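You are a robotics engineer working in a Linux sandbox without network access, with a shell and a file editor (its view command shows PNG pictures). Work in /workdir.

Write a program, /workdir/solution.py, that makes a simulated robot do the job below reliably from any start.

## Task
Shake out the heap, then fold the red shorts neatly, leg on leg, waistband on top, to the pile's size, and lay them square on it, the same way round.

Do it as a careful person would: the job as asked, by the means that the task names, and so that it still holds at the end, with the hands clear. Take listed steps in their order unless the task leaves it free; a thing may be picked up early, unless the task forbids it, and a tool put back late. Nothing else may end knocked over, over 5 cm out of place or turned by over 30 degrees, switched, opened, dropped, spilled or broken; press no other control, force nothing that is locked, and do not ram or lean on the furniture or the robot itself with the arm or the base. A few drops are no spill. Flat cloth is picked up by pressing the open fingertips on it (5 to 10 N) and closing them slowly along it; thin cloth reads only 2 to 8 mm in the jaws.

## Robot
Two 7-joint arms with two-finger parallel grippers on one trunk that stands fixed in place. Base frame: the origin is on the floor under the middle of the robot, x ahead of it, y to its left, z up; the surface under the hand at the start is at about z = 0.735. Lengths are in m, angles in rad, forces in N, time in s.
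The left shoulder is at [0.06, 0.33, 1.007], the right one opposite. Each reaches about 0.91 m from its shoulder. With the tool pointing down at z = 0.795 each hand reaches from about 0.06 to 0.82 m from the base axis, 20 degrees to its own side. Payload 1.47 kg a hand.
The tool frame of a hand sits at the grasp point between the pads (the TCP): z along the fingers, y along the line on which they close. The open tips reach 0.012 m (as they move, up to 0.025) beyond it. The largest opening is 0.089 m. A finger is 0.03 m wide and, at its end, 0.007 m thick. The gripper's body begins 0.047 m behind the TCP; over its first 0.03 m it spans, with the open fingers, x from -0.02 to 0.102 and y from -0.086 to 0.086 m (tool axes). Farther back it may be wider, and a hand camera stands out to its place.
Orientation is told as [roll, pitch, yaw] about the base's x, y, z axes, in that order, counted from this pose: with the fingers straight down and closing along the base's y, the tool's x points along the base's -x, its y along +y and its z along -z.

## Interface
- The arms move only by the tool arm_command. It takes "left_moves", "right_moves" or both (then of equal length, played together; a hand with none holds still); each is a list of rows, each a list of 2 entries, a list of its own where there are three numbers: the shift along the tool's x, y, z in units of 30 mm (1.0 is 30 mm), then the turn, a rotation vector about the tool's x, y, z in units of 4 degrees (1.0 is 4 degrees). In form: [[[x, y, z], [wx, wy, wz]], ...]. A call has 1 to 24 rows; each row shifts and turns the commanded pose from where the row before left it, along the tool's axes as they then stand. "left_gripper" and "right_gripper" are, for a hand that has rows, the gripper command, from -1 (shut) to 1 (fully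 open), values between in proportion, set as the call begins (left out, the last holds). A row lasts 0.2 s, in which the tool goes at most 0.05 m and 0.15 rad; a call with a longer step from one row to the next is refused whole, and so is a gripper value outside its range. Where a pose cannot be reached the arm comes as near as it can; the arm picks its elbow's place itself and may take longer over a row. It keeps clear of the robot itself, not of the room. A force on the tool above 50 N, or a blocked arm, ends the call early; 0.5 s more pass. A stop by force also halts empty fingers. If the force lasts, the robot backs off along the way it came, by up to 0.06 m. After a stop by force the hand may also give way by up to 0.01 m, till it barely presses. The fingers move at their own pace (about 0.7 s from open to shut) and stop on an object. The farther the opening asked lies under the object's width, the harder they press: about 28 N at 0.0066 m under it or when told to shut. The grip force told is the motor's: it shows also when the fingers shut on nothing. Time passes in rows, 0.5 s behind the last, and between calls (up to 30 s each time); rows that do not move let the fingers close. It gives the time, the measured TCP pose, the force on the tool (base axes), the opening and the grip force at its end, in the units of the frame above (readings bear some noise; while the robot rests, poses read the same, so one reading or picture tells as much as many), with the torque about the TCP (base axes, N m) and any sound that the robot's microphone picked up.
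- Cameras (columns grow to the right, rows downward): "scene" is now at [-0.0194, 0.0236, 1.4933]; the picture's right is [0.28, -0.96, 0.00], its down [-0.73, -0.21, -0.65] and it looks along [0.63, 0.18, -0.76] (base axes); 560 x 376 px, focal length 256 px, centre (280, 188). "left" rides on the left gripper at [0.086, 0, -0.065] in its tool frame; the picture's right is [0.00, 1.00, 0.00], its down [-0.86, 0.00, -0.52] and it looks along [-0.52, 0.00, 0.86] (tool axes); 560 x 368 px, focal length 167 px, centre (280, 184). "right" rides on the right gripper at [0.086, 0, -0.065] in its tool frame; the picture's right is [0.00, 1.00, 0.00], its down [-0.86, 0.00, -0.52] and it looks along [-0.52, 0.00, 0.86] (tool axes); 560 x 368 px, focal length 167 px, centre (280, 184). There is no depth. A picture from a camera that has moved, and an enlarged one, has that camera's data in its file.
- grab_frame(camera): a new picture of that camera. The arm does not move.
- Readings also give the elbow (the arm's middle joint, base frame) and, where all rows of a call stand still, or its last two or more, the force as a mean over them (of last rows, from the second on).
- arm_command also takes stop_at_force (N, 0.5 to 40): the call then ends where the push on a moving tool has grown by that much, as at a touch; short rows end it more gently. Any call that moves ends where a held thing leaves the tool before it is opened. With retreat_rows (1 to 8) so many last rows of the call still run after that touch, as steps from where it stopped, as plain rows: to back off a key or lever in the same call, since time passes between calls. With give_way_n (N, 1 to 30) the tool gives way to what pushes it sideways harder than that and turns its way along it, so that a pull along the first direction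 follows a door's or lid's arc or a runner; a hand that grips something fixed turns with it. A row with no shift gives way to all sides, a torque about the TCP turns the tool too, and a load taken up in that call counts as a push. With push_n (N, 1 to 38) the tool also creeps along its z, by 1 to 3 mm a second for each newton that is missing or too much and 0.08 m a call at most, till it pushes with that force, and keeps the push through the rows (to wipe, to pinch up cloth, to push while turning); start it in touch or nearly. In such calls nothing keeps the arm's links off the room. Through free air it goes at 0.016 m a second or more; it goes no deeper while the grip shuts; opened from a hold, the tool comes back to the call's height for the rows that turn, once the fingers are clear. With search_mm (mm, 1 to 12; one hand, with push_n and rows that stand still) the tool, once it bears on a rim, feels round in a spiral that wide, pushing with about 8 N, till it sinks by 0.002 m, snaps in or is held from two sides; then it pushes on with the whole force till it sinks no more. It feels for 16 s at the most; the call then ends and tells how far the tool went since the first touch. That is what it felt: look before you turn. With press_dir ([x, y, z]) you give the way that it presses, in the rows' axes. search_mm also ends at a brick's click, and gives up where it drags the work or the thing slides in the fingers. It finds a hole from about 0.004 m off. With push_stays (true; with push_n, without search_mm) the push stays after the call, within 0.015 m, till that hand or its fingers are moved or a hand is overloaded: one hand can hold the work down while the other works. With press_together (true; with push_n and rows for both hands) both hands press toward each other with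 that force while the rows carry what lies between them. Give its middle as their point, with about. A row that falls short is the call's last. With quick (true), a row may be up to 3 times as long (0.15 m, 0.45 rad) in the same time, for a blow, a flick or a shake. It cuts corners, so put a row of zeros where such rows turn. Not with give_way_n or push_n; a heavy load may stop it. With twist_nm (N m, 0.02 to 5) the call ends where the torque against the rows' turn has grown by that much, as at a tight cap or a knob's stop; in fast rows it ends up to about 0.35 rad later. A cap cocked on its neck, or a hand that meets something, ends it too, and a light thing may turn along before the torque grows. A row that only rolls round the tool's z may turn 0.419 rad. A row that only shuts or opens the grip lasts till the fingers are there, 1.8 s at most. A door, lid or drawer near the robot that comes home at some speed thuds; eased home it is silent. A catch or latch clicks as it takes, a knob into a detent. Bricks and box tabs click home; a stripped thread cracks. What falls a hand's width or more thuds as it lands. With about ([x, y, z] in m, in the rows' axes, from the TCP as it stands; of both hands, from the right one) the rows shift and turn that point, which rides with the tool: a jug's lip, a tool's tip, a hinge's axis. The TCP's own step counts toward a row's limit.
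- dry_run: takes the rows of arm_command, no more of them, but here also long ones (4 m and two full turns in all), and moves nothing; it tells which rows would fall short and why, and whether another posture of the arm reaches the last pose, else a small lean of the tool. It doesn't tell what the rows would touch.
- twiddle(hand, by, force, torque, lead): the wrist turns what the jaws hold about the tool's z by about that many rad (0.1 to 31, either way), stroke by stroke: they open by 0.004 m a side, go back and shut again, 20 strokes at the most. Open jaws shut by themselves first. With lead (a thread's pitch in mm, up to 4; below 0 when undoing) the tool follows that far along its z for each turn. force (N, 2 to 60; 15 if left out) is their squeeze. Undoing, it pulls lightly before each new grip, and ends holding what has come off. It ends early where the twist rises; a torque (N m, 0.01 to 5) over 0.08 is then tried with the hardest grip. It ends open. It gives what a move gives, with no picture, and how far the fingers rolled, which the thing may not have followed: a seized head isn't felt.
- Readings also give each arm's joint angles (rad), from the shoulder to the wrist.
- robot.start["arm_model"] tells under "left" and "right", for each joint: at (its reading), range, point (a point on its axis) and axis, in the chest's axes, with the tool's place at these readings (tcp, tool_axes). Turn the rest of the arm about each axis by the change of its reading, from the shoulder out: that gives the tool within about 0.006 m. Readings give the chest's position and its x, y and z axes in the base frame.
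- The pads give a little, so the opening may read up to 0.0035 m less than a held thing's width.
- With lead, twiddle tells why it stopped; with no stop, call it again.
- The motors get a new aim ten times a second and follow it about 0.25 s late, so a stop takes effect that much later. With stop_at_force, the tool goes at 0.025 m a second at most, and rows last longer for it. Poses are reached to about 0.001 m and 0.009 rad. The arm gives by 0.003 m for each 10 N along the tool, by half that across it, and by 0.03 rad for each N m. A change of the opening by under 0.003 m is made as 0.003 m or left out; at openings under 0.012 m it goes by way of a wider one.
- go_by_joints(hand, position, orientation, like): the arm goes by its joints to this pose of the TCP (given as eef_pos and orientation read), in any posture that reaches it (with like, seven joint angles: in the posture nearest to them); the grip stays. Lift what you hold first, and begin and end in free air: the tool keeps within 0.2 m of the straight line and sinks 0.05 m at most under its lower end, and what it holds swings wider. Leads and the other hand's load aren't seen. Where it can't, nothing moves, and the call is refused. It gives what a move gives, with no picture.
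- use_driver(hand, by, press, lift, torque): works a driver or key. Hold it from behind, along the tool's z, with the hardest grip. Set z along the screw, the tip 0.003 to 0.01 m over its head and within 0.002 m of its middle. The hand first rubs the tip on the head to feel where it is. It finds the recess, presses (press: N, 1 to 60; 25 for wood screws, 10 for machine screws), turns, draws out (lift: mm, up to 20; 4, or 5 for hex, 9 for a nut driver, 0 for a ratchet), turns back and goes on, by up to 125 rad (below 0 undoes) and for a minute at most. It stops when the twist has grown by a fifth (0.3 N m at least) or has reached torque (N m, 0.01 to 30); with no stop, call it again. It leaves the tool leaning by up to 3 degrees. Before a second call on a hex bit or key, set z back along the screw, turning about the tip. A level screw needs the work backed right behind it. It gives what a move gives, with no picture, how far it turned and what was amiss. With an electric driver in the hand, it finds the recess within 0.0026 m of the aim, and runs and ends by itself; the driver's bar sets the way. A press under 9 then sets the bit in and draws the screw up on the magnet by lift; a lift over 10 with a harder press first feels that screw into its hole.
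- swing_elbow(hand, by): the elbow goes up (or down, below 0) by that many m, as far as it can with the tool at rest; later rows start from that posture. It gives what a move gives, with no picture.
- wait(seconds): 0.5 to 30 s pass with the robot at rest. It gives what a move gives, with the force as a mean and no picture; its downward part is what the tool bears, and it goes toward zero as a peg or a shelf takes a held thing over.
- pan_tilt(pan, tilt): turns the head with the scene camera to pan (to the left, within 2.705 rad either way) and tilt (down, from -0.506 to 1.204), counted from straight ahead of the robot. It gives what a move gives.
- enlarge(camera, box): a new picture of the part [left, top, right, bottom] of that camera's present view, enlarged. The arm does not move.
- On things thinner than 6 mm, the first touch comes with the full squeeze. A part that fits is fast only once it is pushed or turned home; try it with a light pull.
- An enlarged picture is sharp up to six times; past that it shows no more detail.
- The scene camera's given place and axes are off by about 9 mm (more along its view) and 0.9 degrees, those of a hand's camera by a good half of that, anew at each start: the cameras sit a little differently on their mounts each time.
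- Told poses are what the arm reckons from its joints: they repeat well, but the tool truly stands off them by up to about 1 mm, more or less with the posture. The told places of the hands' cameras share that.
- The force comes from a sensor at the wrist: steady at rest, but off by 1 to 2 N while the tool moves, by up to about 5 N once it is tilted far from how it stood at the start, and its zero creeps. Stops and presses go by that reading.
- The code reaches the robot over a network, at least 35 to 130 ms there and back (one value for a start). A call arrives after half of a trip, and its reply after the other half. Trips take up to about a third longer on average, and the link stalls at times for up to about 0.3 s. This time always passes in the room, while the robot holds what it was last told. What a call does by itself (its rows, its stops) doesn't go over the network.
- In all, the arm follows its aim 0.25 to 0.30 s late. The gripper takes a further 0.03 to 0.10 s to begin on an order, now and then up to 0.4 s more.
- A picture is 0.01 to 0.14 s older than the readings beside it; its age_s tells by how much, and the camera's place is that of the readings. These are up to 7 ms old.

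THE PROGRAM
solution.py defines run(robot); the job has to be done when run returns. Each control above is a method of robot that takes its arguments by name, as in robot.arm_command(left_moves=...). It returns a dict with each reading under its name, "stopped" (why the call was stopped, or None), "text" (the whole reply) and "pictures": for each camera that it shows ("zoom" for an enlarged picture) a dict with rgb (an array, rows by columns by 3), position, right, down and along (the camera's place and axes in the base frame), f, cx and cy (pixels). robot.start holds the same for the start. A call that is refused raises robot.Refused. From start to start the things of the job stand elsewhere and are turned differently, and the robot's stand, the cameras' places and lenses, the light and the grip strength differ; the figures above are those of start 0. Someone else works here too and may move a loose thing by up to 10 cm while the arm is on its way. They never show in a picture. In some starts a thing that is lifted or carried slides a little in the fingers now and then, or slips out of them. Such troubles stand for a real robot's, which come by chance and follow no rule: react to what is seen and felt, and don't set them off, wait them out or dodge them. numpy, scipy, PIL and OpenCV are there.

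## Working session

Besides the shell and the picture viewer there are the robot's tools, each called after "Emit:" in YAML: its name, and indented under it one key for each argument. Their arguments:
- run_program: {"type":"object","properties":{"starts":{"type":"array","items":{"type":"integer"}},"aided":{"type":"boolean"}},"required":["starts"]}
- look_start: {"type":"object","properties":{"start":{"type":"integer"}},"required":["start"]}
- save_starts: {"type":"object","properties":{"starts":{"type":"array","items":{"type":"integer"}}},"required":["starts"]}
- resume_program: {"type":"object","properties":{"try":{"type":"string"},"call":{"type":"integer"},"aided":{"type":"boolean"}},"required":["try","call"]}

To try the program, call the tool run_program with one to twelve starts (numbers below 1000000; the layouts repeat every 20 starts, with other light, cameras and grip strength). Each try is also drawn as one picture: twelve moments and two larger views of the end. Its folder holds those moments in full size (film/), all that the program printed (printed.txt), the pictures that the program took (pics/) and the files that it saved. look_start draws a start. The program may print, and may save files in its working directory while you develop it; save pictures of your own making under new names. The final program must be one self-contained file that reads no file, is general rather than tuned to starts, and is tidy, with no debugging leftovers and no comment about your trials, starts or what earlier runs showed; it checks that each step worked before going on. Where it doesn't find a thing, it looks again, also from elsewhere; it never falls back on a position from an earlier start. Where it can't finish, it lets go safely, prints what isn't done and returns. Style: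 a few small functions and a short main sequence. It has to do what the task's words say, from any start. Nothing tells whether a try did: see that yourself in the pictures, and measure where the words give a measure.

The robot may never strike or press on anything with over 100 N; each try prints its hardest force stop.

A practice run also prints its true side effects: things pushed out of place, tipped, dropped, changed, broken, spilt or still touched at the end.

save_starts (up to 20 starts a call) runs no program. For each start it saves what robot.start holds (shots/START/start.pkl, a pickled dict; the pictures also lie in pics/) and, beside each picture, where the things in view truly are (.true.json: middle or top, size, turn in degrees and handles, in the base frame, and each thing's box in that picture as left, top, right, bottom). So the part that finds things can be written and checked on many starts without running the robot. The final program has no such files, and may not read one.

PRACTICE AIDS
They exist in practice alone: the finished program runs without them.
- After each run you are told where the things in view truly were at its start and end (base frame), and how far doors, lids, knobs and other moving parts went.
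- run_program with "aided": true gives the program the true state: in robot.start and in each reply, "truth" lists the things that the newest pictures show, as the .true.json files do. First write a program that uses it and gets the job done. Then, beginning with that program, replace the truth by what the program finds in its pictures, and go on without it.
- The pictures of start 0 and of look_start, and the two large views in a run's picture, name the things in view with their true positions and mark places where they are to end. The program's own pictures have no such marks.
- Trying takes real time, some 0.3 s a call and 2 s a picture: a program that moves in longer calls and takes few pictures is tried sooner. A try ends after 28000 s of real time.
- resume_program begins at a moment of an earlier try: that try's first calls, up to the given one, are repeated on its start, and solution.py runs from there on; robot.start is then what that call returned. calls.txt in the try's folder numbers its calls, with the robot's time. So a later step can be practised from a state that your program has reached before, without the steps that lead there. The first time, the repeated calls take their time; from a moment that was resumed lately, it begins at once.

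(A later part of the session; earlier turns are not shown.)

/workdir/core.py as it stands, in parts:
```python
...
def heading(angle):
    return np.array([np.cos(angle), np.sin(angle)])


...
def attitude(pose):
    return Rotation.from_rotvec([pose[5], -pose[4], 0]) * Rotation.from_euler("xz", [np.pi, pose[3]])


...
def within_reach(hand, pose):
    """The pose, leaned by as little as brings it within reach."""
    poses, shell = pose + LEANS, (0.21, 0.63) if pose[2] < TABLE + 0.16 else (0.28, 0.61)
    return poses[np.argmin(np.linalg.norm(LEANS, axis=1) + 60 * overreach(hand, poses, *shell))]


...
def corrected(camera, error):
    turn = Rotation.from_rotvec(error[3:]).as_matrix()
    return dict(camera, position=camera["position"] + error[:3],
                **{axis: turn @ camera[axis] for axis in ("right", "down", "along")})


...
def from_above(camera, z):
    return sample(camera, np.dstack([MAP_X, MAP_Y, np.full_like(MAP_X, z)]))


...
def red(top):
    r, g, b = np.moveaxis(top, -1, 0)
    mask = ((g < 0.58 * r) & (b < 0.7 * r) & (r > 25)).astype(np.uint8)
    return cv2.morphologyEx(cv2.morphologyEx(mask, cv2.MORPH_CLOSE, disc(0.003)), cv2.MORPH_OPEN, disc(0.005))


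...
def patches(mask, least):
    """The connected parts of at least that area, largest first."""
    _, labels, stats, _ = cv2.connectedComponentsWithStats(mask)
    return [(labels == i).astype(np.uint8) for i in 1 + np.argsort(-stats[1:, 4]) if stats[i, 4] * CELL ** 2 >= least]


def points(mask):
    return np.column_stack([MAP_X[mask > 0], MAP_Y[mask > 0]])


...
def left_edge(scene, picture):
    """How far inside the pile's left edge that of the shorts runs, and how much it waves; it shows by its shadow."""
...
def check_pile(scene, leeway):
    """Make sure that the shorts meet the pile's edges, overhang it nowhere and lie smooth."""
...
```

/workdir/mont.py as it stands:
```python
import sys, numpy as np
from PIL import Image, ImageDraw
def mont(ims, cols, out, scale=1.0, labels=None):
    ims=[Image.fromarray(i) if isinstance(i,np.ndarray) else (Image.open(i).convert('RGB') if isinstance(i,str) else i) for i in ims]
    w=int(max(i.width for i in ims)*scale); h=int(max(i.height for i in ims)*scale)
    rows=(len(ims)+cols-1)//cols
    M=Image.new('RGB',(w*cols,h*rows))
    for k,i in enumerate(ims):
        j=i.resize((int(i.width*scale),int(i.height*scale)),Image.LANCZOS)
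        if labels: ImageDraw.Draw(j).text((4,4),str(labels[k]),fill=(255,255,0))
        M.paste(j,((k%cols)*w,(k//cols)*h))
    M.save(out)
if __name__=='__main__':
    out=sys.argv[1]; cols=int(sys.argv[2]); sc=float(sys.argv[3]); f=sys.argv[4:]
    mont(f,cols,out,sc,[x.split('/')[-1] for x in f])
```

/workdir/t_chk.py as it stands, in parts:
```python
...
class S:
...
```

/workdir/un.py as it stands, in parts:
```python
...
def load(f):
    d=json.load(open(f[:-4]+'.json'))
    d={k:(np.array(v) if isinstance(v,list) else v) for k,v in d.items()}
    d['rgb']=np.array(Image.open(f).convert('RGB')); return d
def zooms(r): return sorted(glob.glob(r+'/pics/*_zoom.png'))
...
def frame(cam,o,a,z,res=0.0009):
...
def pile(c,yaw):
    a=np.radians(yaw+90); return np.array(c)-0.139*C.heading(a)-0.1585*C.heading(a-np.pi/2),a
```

View /workdir/view/a.png

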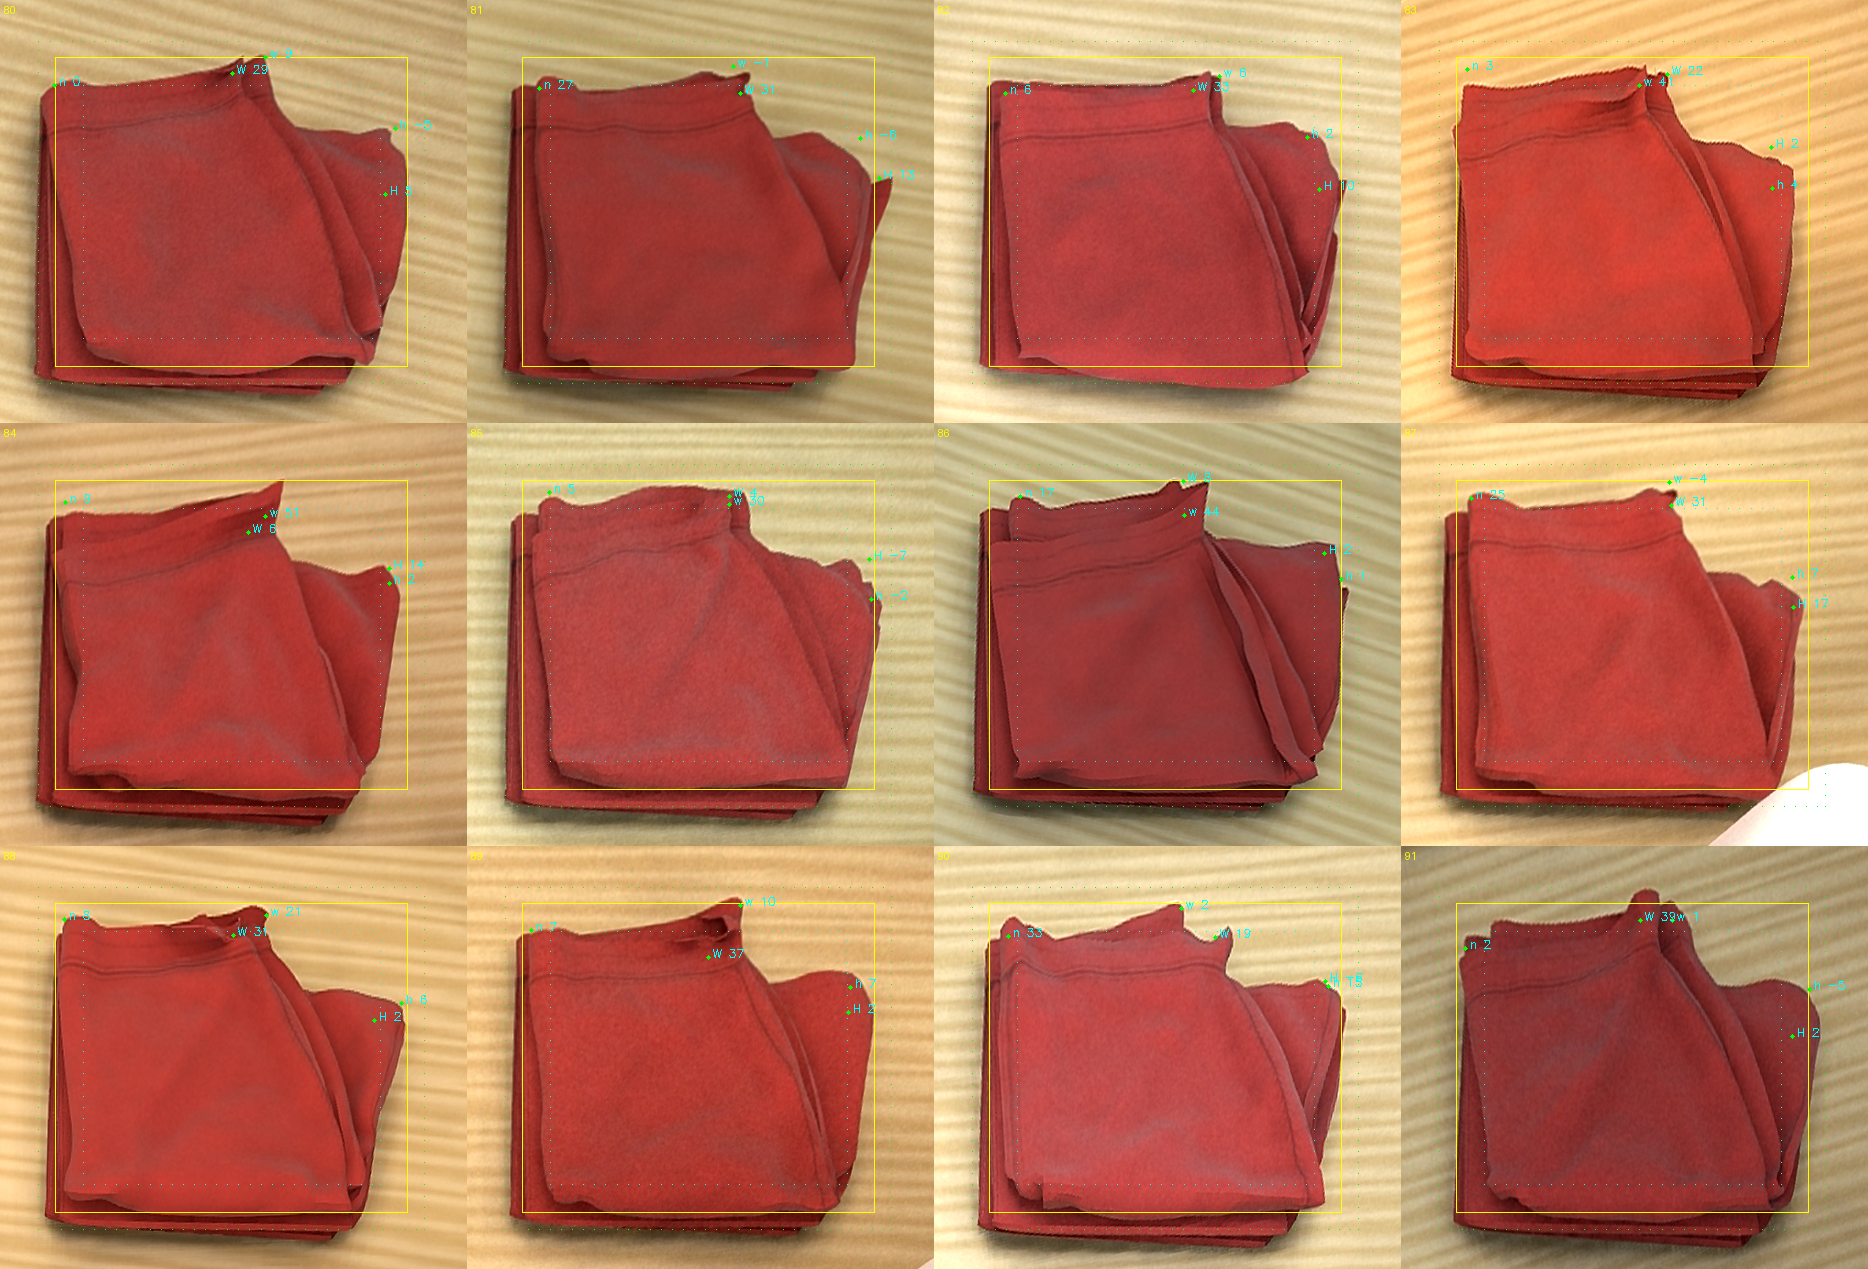

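View /workdir/view/b.png

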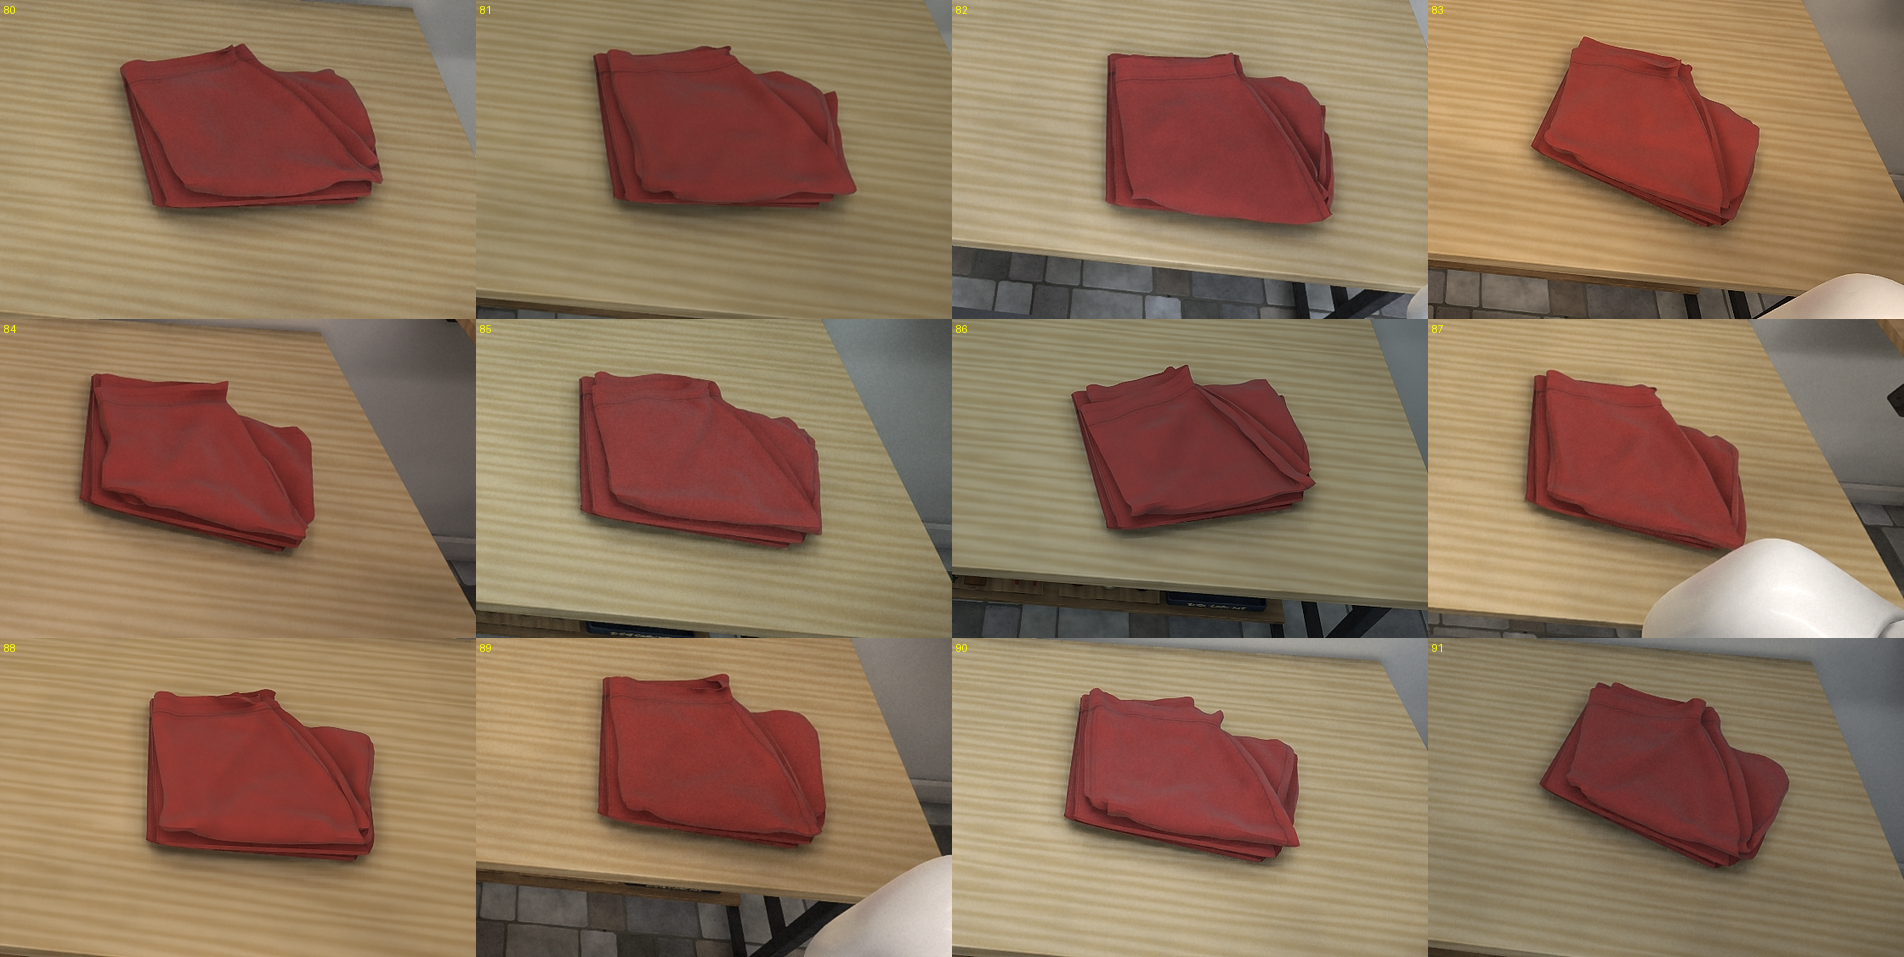

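```bash
cd /workdir && cat t_chk2.py | head -50; for k in 81 82 84; do ls runs/018_start$k/film | tr '\n' ' '; echo; done
```

```text
import pickle,numpy as np,core as C
from t_chk import S
for c in pickle.load(open('cases2.pkl','rb')):
    s=S(c); s.view_pile=lambda:c['after']; r=[]
    for lw in(1,1.3):
        try: C.check_pile(s,lw); r.append('ok')
        except C.Setback as e: r.append(str(e).split()[5])
    print(c['name'].ljust(7),np.round(np.array(C.left_edge(s,c['after']))*1e3,1),r)
00_0s.png 01_18s.png 02_39s.png 03_66s.png 04_97s.png 05_133s.png 06_162s.png 07_203s.png 08_257s.png 09_321s.png 10_402s.png 11_498s.png 
00_0s.png 01_19s.png 02_41s.png 03_69s.png 04_97s.png 05_128s.png 06_168s.png 07_212s.png 08_266s.png 09_351s.png 10_438s.png 11_524s.png 
00_0s.png 01_14s.png 02_34s.png 03_52s.png 04_71s.png 05_93s.png 06_123s.png 07_150s.png 08_178s.png 09_211s.png 10_273s.png 11_319s.png 
```

View /workdir/runs/018_start84/film.png

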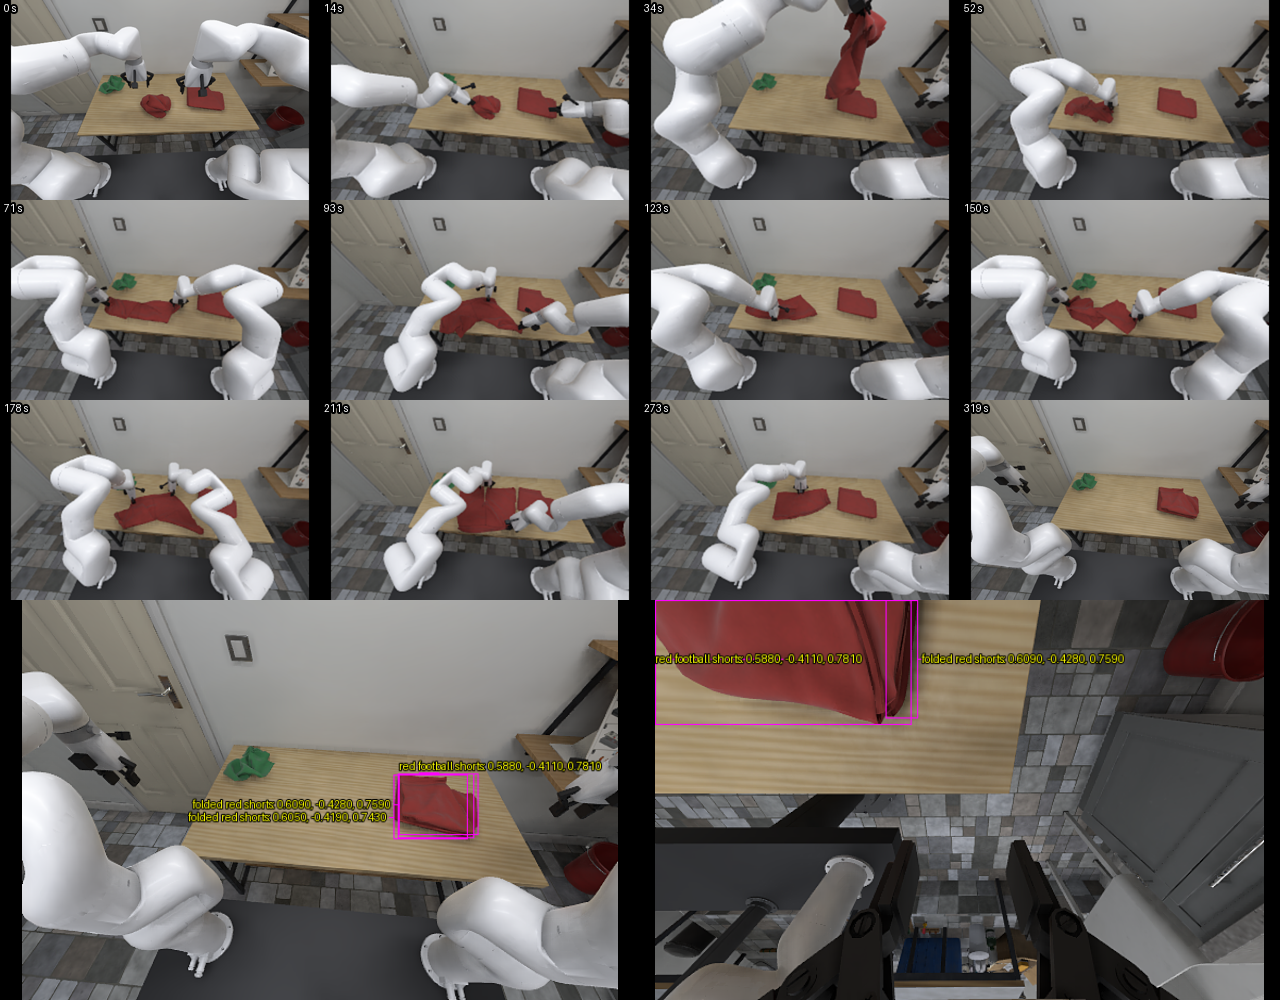

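```bash
cd /workdir && cat > t_hand.py <<'E'
from un import *
from mont import mont
import sys,importlib
run=sys.argv[1]; D=importlib.import_module('fin'+run).D
ims=[];lab=[]
for k,(c,yaw,mid,P) in D.items():
    f=np.array(Image.open(f'runs/{run}_start{k}/film.png').convert('RGB'))
    im=f[600:1000,655:1264]
    j=json.load(open(sorted(glob.glob(f'runs/{run}_start{k}/pics/*_right.json'))[0]))
    p=C.within_reach('right',np.array([0.4,-0.63,1.02,0,0,0])); R=C.attitude(p)
    s=400/368
    cam=dict(rgb=im,position=p[:3]+R.apply([0.086,0,-0.065]),right=R.apply([0,1,0]),down=R.apply([-0.856,0,-0.517]),along=R.apply([-0.517,0,0.856]),f=j['f']*s,cx=j['cx']*s,cy=j['cy']*s)
    o,a=pile(c,yaw); out,_=frame(cam,o,a,0.775); ims.append(out); lab.append(k)
print(j,p,R.apply([0.086,0,-0.065]))
mont(ims,4,'view/c.png',1.0,lab)
E
python3 t_hand.py 018; ls runs/018_start84/pics | head -5
```

```text
{'position': [0.3576, -0.1326, 1.0986], 'right': [-0.0001, 1.0, 0.0002], 'down': [0.8564, 0.0001, 0.5164], 'along': [0.5164, 0.0003, -0.8564], 'f': 167.1, 'cx': 280.0, 'cy': 184.0, 'age_s': 0.019} [ 0.4  -0.63  1.02  0.    0.    0.  ] [8.60000000e-02 7.96020419e-18 6.50000000e-02]
000_left.json
000_left.png
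000_right.json
000_right.png
000_scene.json
```

View /workdir/view/c.png

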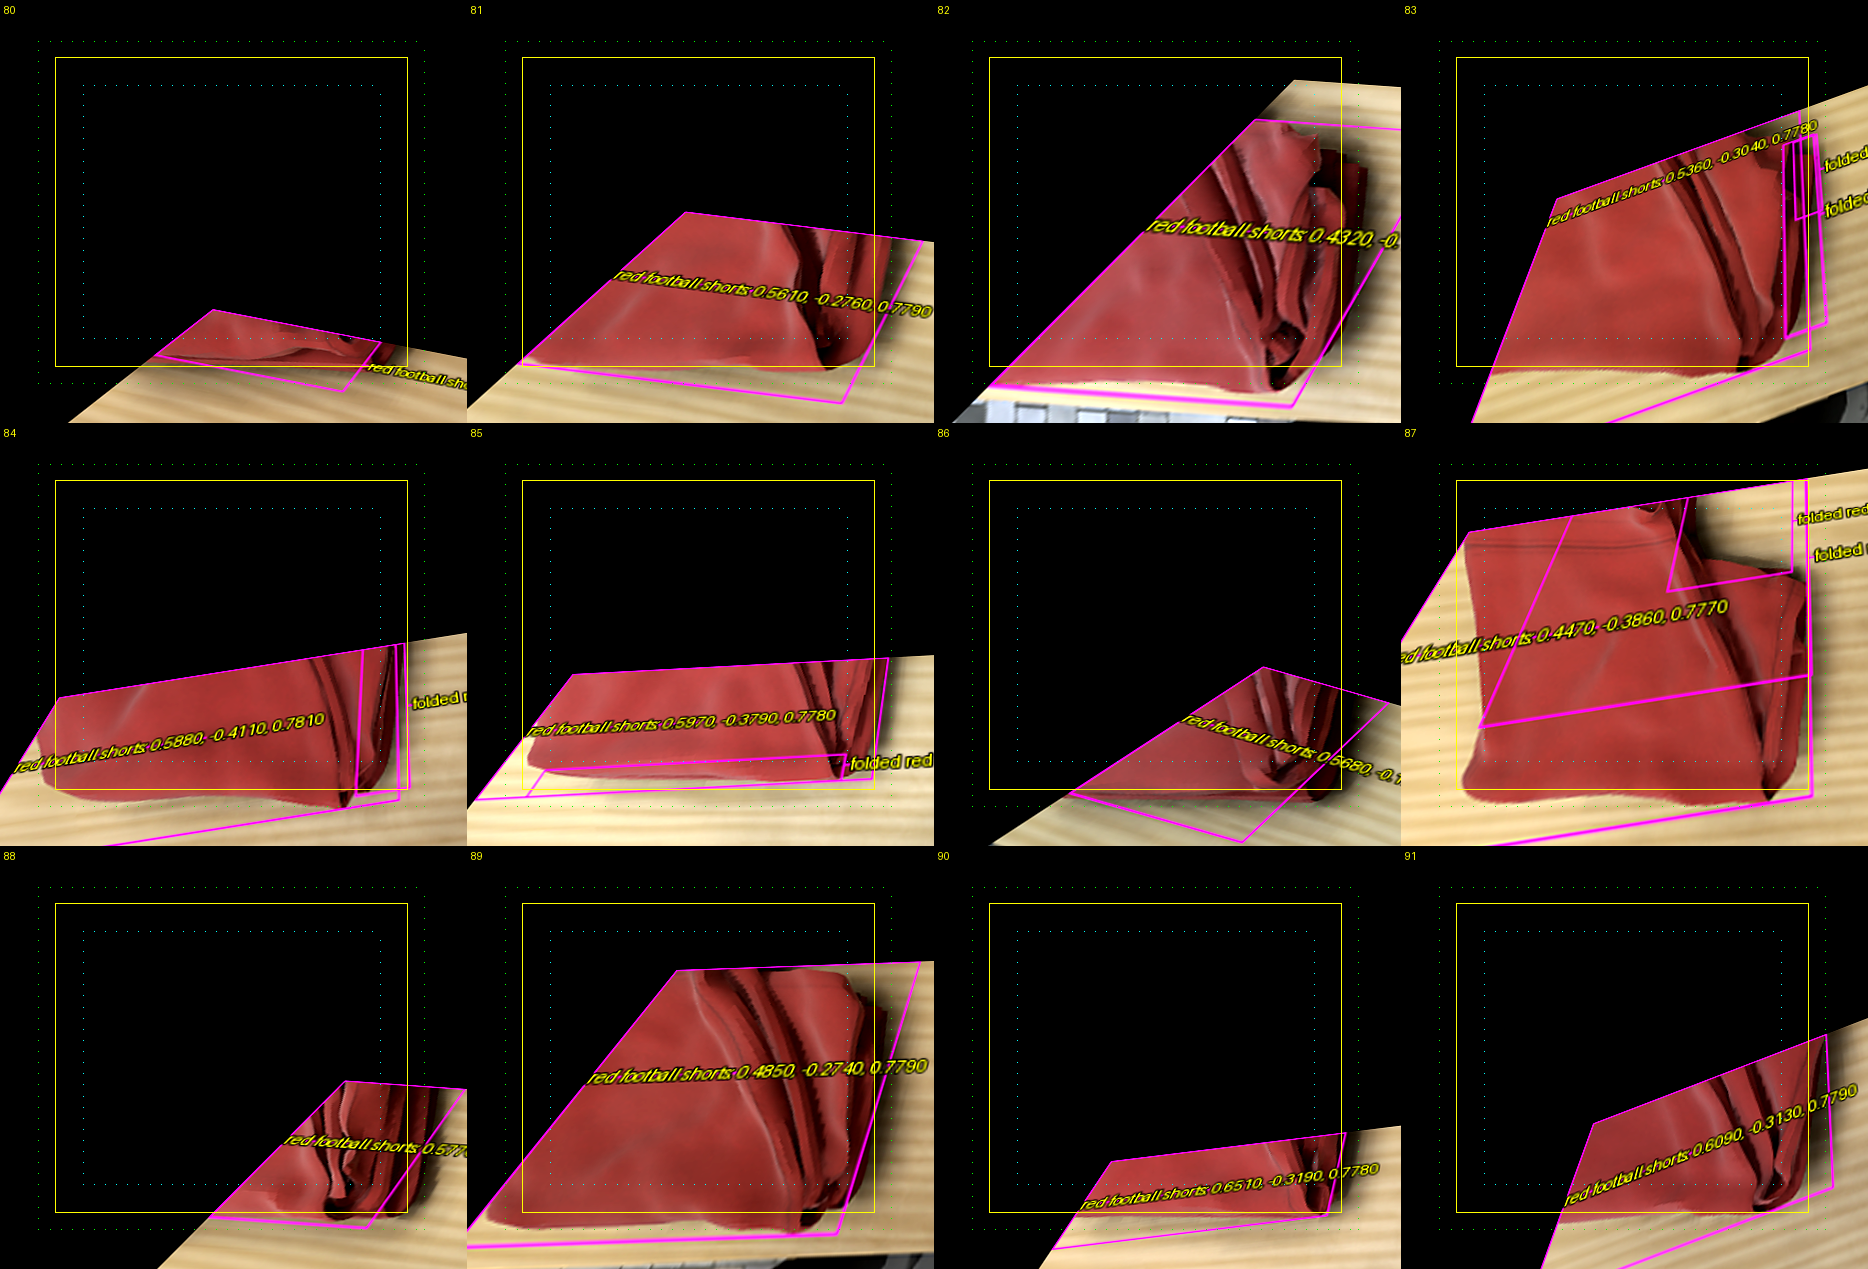

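```bash
cd /workdir && cat cases.py cases2.py; sed -n 1,30p t_chk.py
```

```text
"""all placements on the pile: (name, doubled picture, pile before, pile after, true corner, angle, truth or None)"""
from un import *
import pickle, fin016, fin017, os
def cases():
    out=[]
    for run,D in (('016',fin016.D),('017',fin017.D)):
        E=pickle.load(open(f'cal{run}.pkl','rb'))
        for k,(c,yaw,mid,P) in D.items():
            r=f'runs/{run}_start{k}'; Z=zooms(r); n=[int(z[-12:-9]) for z in Z]; o,a=pile(c,yaw)
            for i in range(8,len(Z)):
                if n[i]-n[i-1]>=20 and n[i-1]-n[i-2]<=2 and n[i-2]-n[i-3]>=13:
                    cams=[C.corrected(load(z),E[k]) for z in Z[i-2:i+1]]
                    out.append(dict(name=f'{k}:{n[i]}',piece=cams[0],before=cams[1],after=cams[2],o=o,a=a,truth=(mid,P) if i==len(Z)-1 else None))
    return out
if __name__=='__main__':
    cs=cases(); pickle.dump(cs,open('cases.pkl','wb')); print(len(cs),[c['name'] for c in cs])
import glob,pickle,numpy as np,core as C
from pf import true_pile
cs=pickle.load(open('cases.pkl','rb'))
for c in cs: c['new']=True
for r in sorted(glob.glob('runs/014_*')+glob.glob('runs/015_*')):
    fs=sorted(glob.glob(r+'/look*'))
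    for j in range(2,len(fs)):
        if not(fs[j].endswith('_pile.pkl') and 'let_go' in fs[j-1] and 'stay' in fs[j-2]): continue
        i=max(k for k in range(j) if 'folded_piece' in fs[k]); b=[k for k in range(i,j) if fs[k].endswith('_pile.pkl')]
        if not b: print('no before',r); continue
        L=lambda k:pickle.load(open(fs[k],'rb')); t=[t for t in L(j)['truth'] if 'football' in t['name']][0]; o,a=true_pile(fs[j])
        cs.append(dict(name=r[7]+'/'+r.split('start')[-1],piece=L(i)['cam'],before=L(b[0])['cam'],after=L(j)['cam'],o=o,a=a,truth=(t['centre'][:2],t['own_corners']+[t['neck']]),corners=t['corners'],top=t['top_z'],new=False))
pickle.dump(cs,open('cases2.pkl','wb')); print(len(cs))
import pickle,numpy as np,cv2,core as C
from mont import mont
from t_cor import pinches
class S:
    on_pile=C.Scene.on_pile
    def __init__(s,c):
        s.pile_corner=None; s.pile=C.filled([c['o']+u*C.heading(c['a'])+v*C.heading(c['a']-np.pi/2) for u,v in((0,0),(0.25,0),(0.25,0.3),(0,0.3))]); s.view_pile=lambda:c['before']; C.Scene.measure_pile(s)
def shading(s,cam,z):
    v,u=np.meshgrid(np.arange(-0.02,0.3,0.002),np.arange(0,0.28,0.002))
    P=s.pile_corner+u[...,None]*C.heading(s.pile_angle)+v[...,None]*C.heading(s.pile_angle-np.pi/2)
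    px=C.project(cam,np.dstack([P,np.full_like(u,z)])).astype(np.float32)-0.5
    return np.log(cv2.remap(cv2.GaussianBlur(cam['rgb'][...,0].astype(np.float32),(0,0),1.0),px,None,cv2.INTER_LINEAR)+5),u,v
if __name__=='__main__':
  ims=[];lab=[];rows=[]
  for c in pickle.load(open('cases2.pkl','rb')):
    s=S(c); A,u,v=shading(s,c['after'],0.778); B,_,_=shading(s,c['before'],0.778)
    g=np.gradient(cv2.blur(A-B,(1,9)),axis=1)[15:115,:40]; e=v[0,g.argmax(1)]
    top=C.from_above(c['after'],0.78); out=C.points(C.patches(C.red(top)&C.red(C.from_above(c['after'],0.74)),0.03)[0])-s.pile_corner
    near,far=np.percentile(out@C.heading(s.pile_angle),[0.1,99.9]); l,r=np.percentile(out@C.heading(s.pile_angle-np.pi/2),[0.1,99.9])
    shade=np.log(top[...,0]+5); cr=cv2.GaussianBlur(shade,(0,0),1.2)-cv2.GaussianBlur(shade,(0,0),5)
    mid=C.filled([s.on_pile(*p) for p in((0.05,0.065),(0.19,0.065),(0.19,0.17),(0.05,0.23))])>0
    mid2=C.filled([s.on_pile(*p) for p in((0.15,0.045),(0.2,0.045),(0.2,0.14),(0.15,0.16))])>0
    err=s.pile_corner-c['o']
    print(c['name'].ljust(7),'edge p10 %3.0f p50 %3.0f | l %3.0f r %3.0f near %3.0f far %3.0f | cr %.1f band %.1f | err v %4.1f u %4.1f a %4.1f'%(np.percentile(e,10)*1e3,np.median(e)*1e3,l*1e3,r*1e3,near*1e3,far*1e3,cr[mid].std()*1e3,cr[mid2].std()*1e3,err@C.heading(c['a']-np.pi/2)*1e3,err@C.heading(c['a'])*1e3,np.degrees(s.pile_angle-c['a'])),
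          ('true v %3.0f %3.0f'%tuple(1e3*f((np.array(c['corners']+c['truth'][1])[:,:2]-c['o'])@C.heading(c['a']-np.pi/2)) for f in(np.min,np.max)) if 'corners' in c else ''))
    im=cv2.cvtColor(np.clip(150+(A-np.median(A[30:90,40:100]))*300,0,255).astype(np.uint8),cv2.COLOR_GRAY2RGB); im[np.arange(15,115),g.argmax(1)]=(0,255,0)
    ims.append(im[::-1]); lab.append(c['name']); rows.append((c['name'],np.percentile(e,10),np.median(e),r,far))
  pickle.dump(rows,open('rows.pkl','wb'))
  mont(ims,9,'view/a.png',1.33,lab)
```

```bash
cd /workdir && cat > c18.py <<'E'
from un import *
import pickle, sys, importlib
from mont import mont
from t_chk import S
run=sys.argv[1]; D=importlib.import_module('fin'+run).D
E=pickle.load(open(f'cal{run}.pkl','rb')); out=[]
for k,(c,yaw,mid,P) in D.items():
    r=f'runs/{run}_start{k}'; Z=zooms(r); n=[int(z[-12:-9]) for z in Z]; o,a=pile(c,yaw)
    for i in range(8,len(Z)):
        if n[i]-n[i-1]>=20 and n[i-1]-n[i-2]<=2 and n[i-2]-n[i-3]>=13:
            cams=[C.corrected(load(z),E[k]) for z in Z[i-2:i+1]]
            out.append(dict(name=f'{k}:{n[i]}',piece=cams[0],before=cams[1],after=cams[2],o=o,a=a,truth=(mid,P) if i==len(Z)-1 else None))
pickle.dump(out,open(f'cases{run}.pkl','wb'))
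ims=[];lab=[]
for c in out:
    s=S(c); s.view_pile=lambda:c['after']
    try: C.check_pile(s,1); res='ok'
    except C.Setback as e: res=str(e).split()[5]
    top=C.from_above(c['after'],0.78); ol=C.points(C.patches(C.red(top)&C.red(C.from_above(c['after'],0.74)),0.03)[0])-s.pile_corner
    near,far=np.percentile(ol@C.heading(s.pile_angle),[0.1,99.9]); l,r=np.percentile(ol@C.heading(s.pile_angle-np.pi/2),[0.1,99.9])
    err=s.pile_corner-c['o']
    print(c['name'],res,np.round(np.array(C.left_edge(s,c['after']))*1e3,1),'l %3.0f r %3.0f near %3.0f far %3.0f'%(l*1e3,r*1e3,near*1e3,far*1e3),'err v %4.1f u %4.1f a %4.1f'%(err@C.heading(c['a']-np.pi/2)*1e3,err@C.heading(c['a'])*1e3,np.degrees(s.pile_angle-c['a'])))
    if c['truth'] is None or c['name'][:2] in sys.argv[2:]:
        ims.append(frame(c['after'],c['o'],c['a'],0.78)[0]); lab.append(c['name']+' '+res)
mont(ims,4,'view/a.png',1.0,lab)
E
python3 c18.py 018 81 82 84
```

```text
80:162 ok [-2.   2.4] l   1 r 319 near   2 far 272 err v -3.1 u  6.2 a -0.3
81:153 square [-12.   14.8] l -16 r 314 near   2 far 282 err v -4.7 u  8.2 a -0.8
81:259 ok [16.   8.9] l   1 r 331 near   2 far 259 err v -4.5 u  8.1 a -0.8
82:271 ok [16.   1.8] l   1 r 321 near  -4 far 257 err v -3.8 u  3.8 a  0.3
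83:150 square [-8.2  6.4] l -71 r 305 near   2 far 298 err v -4.9 u  4.6 a -0.9
83:277 ok [4.  3.5] l   3 r 306 near   2 far 270 err v -4.9 u  4.6 a -0.9
84:172 ok [10.   9.1] l   2 r 315 near   2 far 274 err v -7.3 u  2.9 a -0.6
85:234 square [24.   3.1] l   1 r 320 near   1 far 265 err v -3.0 u  7.4 a -0.4
85:422 square [30.   4.1] l   1 r 326 near   1 far 262 err v -3.2 u  7.4 a -0.4
85:565 ok [12.   1.8] l   1 r 322 near   2 far 270 err v -3.6 u  7.5 a -0.7
86:225 ok [8.  1.9] l   2 r 322 near   2 far 270 err v -3.2 u  5.0 a  0.3
87:132 ok [16.   7.4] l   1 r 313 near   2 far 264 err v -4.0 u  5.8 a -0.1
88:175 square [-4.   5.4] l -103 r 316 near   2 far 316 err v -5.7 u  7.8 a -1.0
88:371 ok [-0.   4.2] l   1 r 316 near   1 far 272 err v -6.0 u  7.8 a -1.0
89:151 ok [10.   2.9] l   1 r 318 near   2 far 277 err v -3.6 u  5.5 a -0.3
90:151 ok [10.   5.4] l   1 r 320 near   2 far 272 err v -4.4 u  8.1 a -0.8
91:153 ok [4.  2.7] l   3 r 322 near   2 far 284 err v -3.3 u 10.4 a -1.3
```

View /workdir/view/a.png

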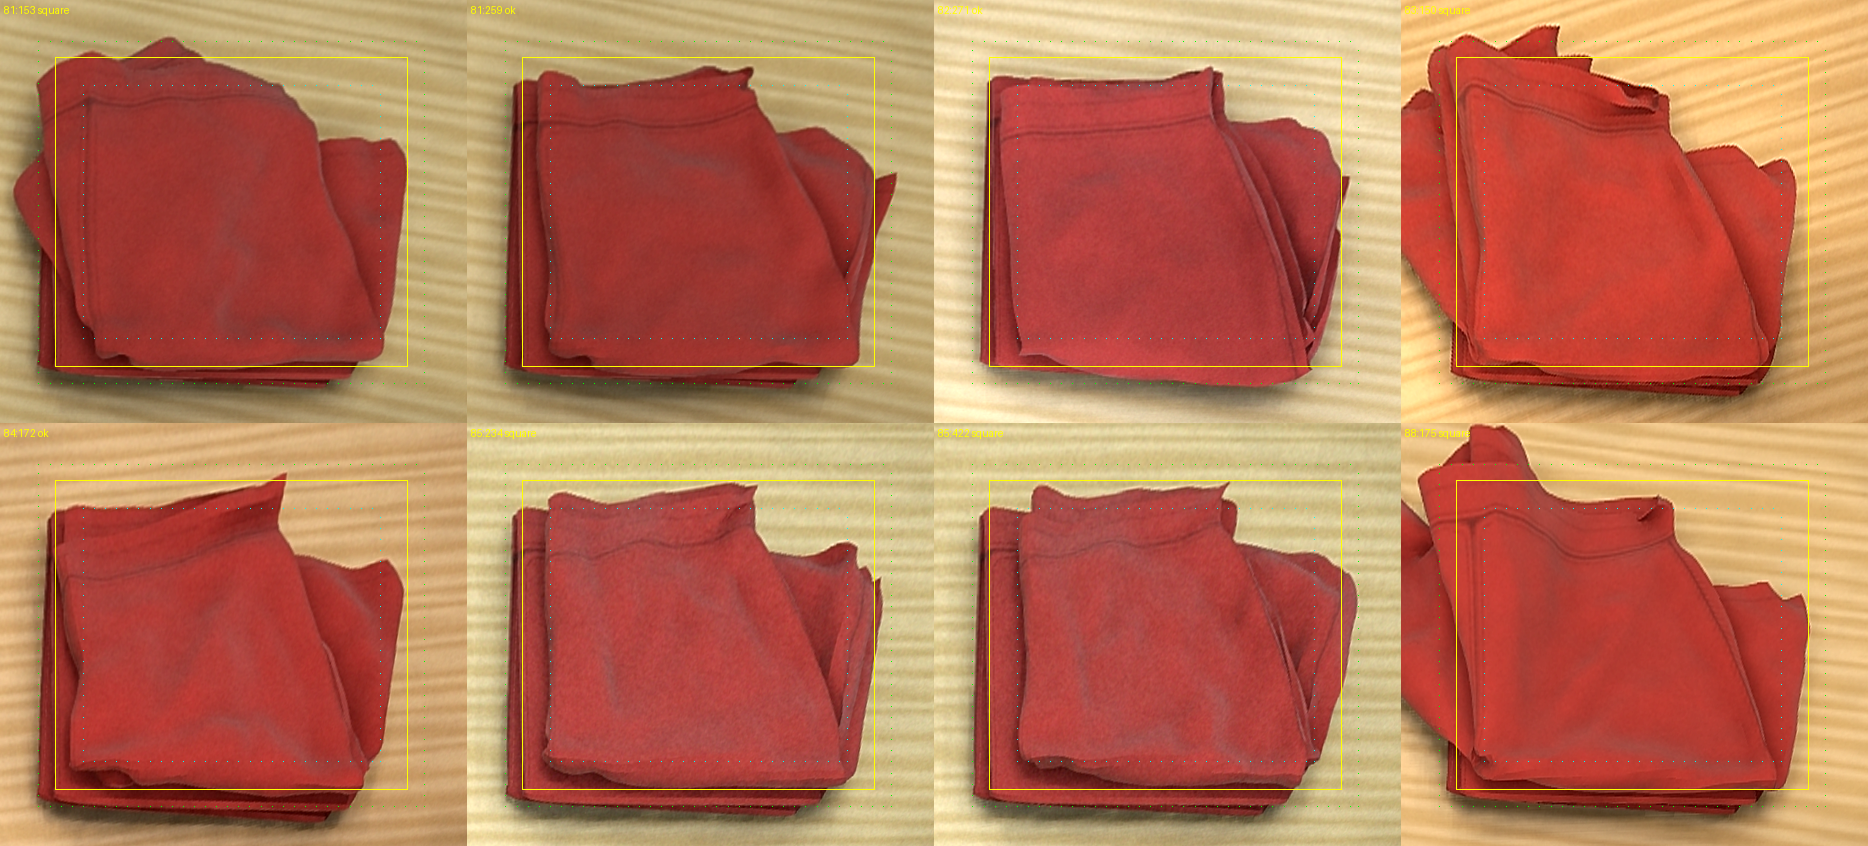

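```bash
cd /workdir && cat > t_dist.py <<'E'
import pickle,numpy as np,core as C
from t_chk import S
R=[]
for c in pickle.load(open('cases2.pkl','rb'))+pickle.load(open('cases018.pkl','rb')):
    s=S(c); s.view_pile=lambda:c['after']
    try: C.check_pile(s,1); res='ok'
    except C.Setback as e: res=str(e).split()[5]
    top=C.from_above(c['after'],0.78); ol=C.points(C.patches(C.red(top)&C.red(C.from_above(c['after'],0.74)),0.03)[0])-s.pile_corner
    near,far=np.percentile(ol@C.heading(s.pile_angle),[0.1,99.9]); l,r=np.percentile(ol@C.heading(s.pile_angle-np.pi/2),[0.1,99.9])
    err=s.pile_corner-c['o']
    t=''
    if c['truth'] is not None:
        U,V=C.heading(c['a']),C.heading(c['a']-np.pi/2); P=np.array(c['truth'][1]); Q=P[:,:2]-c['o']; m=np.array(c['truth'][0][:2])-c['o']
        t='| du %4.0f dv %4.0f umax %3.0f vmax %3.0f zmax %2.0f'%(m@U*1e3-139,m@V*1e3-158.5,(Q@U).max()*1e3,(Q@V).max()*1e3,(P[:,2].max()-0.767)*1e3)
        if 'corners' in c: 
            K=(np.array(c['corners'])[:,:2]-c['o']); t+=' umin %3.0f top %2.0f'%((K@U).min()*1e3,(c['top']-0.767)*1e3)
    if res=='ok': print(c['name'].ljust(7),'x %.2f'%c['o'][0],np.round(np.array(C.left_edge(s,c['after']))*1e3).astype(int),'l %3.0f r %3.0f near %4.1f far %3.0f'%(l*1e3,r*1e3,near*1e3,far*1e3),'err u %4.1f'%(err@C.heading(c['a'])*1e3),t)
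E
python3 t_dist.py
```

```text
44:179  x 0.50 [8 3] l   1 r 318 near  1.6 far 276 err u  5.8 | du  -11 dv   -6 umax 283 vmax 309 zmax 41
50:234  x 0.55 [18  4] l   1 r 325 near  1.8 far 263 err u  5.1 | du  -11 dv    1 umax 271 vmax 321 zmax 28
51:147  x 0.55 [10  2] l   3 r 316 near  1.7 far 265 err u  9.5 | du  -16 dv   -7 umax 264 vmax 327 zmax 29
42:265  x 0.30 [20  3] l   2 r 318 near  2.2 far 273 err u  2.9 | du  -16 dv   -6 umax 272 vmax 315 zmax 41
47:316  x 0.35 [6 5] l   1 r 322 near  1.5 far 275 err u  6.4 | du  -15 dv  -10 umax 269 vmax 311 zmax 25
52:153  x 0.41 [8 4] l   2 r 312 near  2.6 far 275 err u  5.1 | du  -10 dv  -12 umax 282 vmax 299 zmax 31
53:348  x 0.37 [12  2] l   2 r 325 near  1.9 far 272 err u  1.1 | du   -8 dv   -4 umax 275 vmax 309 zmax 35
46:287  x 0.40 [12  5] l   2 r 320 near  2.0 far 261 err u  3.3 | du   -9 dv   -8 umax 269 vmax 285 zmax 17
55:137  x 0.51 [12  6] l   1 r 318 near  1.6 far 260 err u  9.4 | du  -13 dv  -13 umax 274 vmax 314 zmax 27
43:148  x 0.47 [12  2] l   3 r 328 near  1.8 far 265 err u  7.3 | du  -16 dv   -7 umax 270 vmax 314 zmax 33
41:180  x 0.42 [-6  4] l   1 r 319 near  1.9 far 263 err u  5.8 | du  -15 dv  -12 umax 274 vmax 307 zmax 30
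48:206  x 0.44 [10  4] l   1 r 318 near  1.5 far 277 err u  7.3 | du  -12 dv  -14 umax 278 vmax 304 zmax 39
65:177  x 0.48 [10  6] l   1 r 317 near  1.3 far 265 err u  8.2 | du  -14 dv   -7 umax 258 vmax 304 zmax 29
69:177  x 0.36 [18  3] l   2 r 325 near  0.7 far 276 err u  3.0 | du   -8 dv   -9 umax 278 vmax 310 zmax 36
74:187  x 0.48 [16  4] l   1 r 304 near  1.0 far 268 err u  3.0 | du   -9 dv  -14 umax 273 vmax 302 zmax 37
76:262  x 0.42 [6 9] l   2 r 324 near  1.0 far 273 err u  4.7 | du  -12 dv  -11 umax 280 vmax 315 zmax 44
77:189  x 0.45 [12  3] l   1 r 327 near  1.8 far 260 err u  8.3 | du  -17 dv   -4 umax 259 vmax 311 zmax 42
79:176  x 0.47 [8 2] l   2 r 323 near  1.2 far 270 err u  4.9 | du   -9 dv  -11 umax 279 vmax 309 zmax 42
62:263  x 0.30 [0 7] l   1 r 320 near  1.1 far 267 err u  6.1 | du  -18 dv  -10 umax 275 vmax 309 zmax 21
70:165  x 0.55 [14  3] l   1 r 320 near  1.8 far 273 err u  3.6 | du  -14 dv   -7 umax 279 vmax 313 zmax 31
4/1     x 0.42 [10  3] l   1 r 318 near  1.7 far 266 err u  6.5 | du   -9 dv   -9 umax 276 vmax 297 zmax 24 umin   5 top 36
4/12    x 0.41 [20  8] l   2 r 324 near  2.2 far 265 err u  6.0 | du   -7 dv   -4 umax 284 vmax 312 zmax 23 umin  14 top 38
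4/18    x 0.47 [6 2] l   1 r 324 near  2.3 far 262 err u  6.6 | du  -11 dv   -7 umax 262 vmax 321 zmax 39 umin   9 top 39
4/5     x 0.48 [14  5] l   1 r 319 near  2.0 far 267 err u  3.2 | du  -13 dv   -9 umax 258 vmax 316 zmax 38 umin  -2 top 46
4/8     x 0.44 [2 5] l   1 r 327 near  1.9 far 273 err u  7.1 | du  -10 dv   -7 umax 270 vmax 316 zmax 29 umin  10 top 36
5/22    x 0.30 [12  3] l   1 r 325 near  1.4 far 263 err u  7.1 | du  -16 dv   -9 umax 267 vmax 323 zmax 35 umin   6 top 37
5/23    x 0.47 [2 4] l  -2 r 309 near  1.6 far 278 err u  8.7 | du   -4 dv  -16 umax 288 vmax 297 zmax 24 umin  23 top 40
5/27    x 0.35 [8 1] l   2 r 309 near  1.5 far 259 err u  4.3 | du  -11 dv  -19 umax 264 vmax 297 zmax 33 umin   1 top 45
5/29    x 0.36 [-4  5] l   1 r 319 near  0.7 far 263 err u  6.9 | du  -14 dv  -13 umax 269 vmax 312 zmax 37 umin   6 top 38
5/30    x 0.55 [10  7] l   1 r 323 near  1.9 far 261 err u  6.1 | du  -14 dv   -8 umax 265 vmax 312 zmax 30 umin  12 top 46
5/31    x 0.55 [8 2] l   4 r 321 near  1.9 far 270 err u  5.5 | du  -11 dv   -9 umax 271 vmax 325 zmax 35 umin   4 top 37
5/34    x 0.48 [4 2] l   2 r 311 near  1.1 far 261 err u  5.4 | du   -8 dv  -19 umax 277 vmax 303 zmax 27 umin  25 top 37
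5/35    x 0.51 [10  4] l   1 r 313 near  1.5 far 275 err u  7.9 | du   -6 dv  -12 umax 283 vmax 309 zmax 38 umin  11 top 38
5/36    x 0.42 [6 5] l   2 r 315 near  1.4 far 260 err u  5.2 | du  -12 dv  -13 umax 266 vmax 299 zmax 24 umin   7 top 36
5/37    x 0.45 [-4  8] l   1 r 321 near  2.0 far 266 err u  7.3 | du   -9 dv  -14 umax 277 vmax 317 zmax 26 umin   9 top 35
80:162  x 0.50 [-2  2] l   1 r 319 near  1.6 far 272 err u  6.2 | du  -10 dv  -12 umax 278 vmax 306 zmax 29
81:259  x 0.42 [16  9] l   1 r 331 near  2.1 far 259 err u  8.1 | du  -18 dv   -4 umax 270 vmax 321 zmax 31
82:271  x 0.30 [16  2] l   1 r 321 near -3.7 far 257 err u  3.8 | du  -19 dv   -3 umax 261 vmax 297 zmax 33
83:277  x 0.47 [4 4] l   3 r 306 near  1.6 far 270 err u  4.6 | du  -14 dv  -18 umax 268 vmax 285 zmax 41
84:172  x 0.50 [10  9] l   2 r 315 near  1.8 far 274 err u  2.9 | du  -23 dv  -14 umax 258 vmax 301 zmax 51
85:565  x 0.48 [12  2] l   1 r 322 near  2.5 far 270 err u  7.5 | du  -10 dv   -1 umax 267 vmax 314 zmax 30
86:225  x 0.40 [8 2] l   2 r 322 near  1.7 far 270 err u  5.0 | du  -12 dv   -6 umax 277 vmax 317 zmax 44
87:132  x 0.35 [16  7] l   1 r 313 near  2.0 far 264 err u  5.8 | du  -18 dv   -8 umax 277 vmax 303 zmax 31
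88:371  x 0.44 [0 4] l   1 r 316 near  1.4 far 272 err u  7.8 | du  -13 dv  -17 umax 267 vmax 311 zmax 31
89:151  x 0.36 [10  3] l   1 r 318 near  2.1 far 277 err u  5.5 | du  -13 dv   -9 umax 276 vmax 295 zmax 37
90:151  x 0.55 [10  5] l   1 r 320 near  2.2 far 272 err u  8.1 | du  -14 dv   -5 umax 274 vmax 305 zmax 33
91:153  x 0.55 [4 3] l   3 r 322 near  1.9 far 284 err u 10.4 | du  -13 dv   -3 umax 263 vmax 318 zmax 39
```

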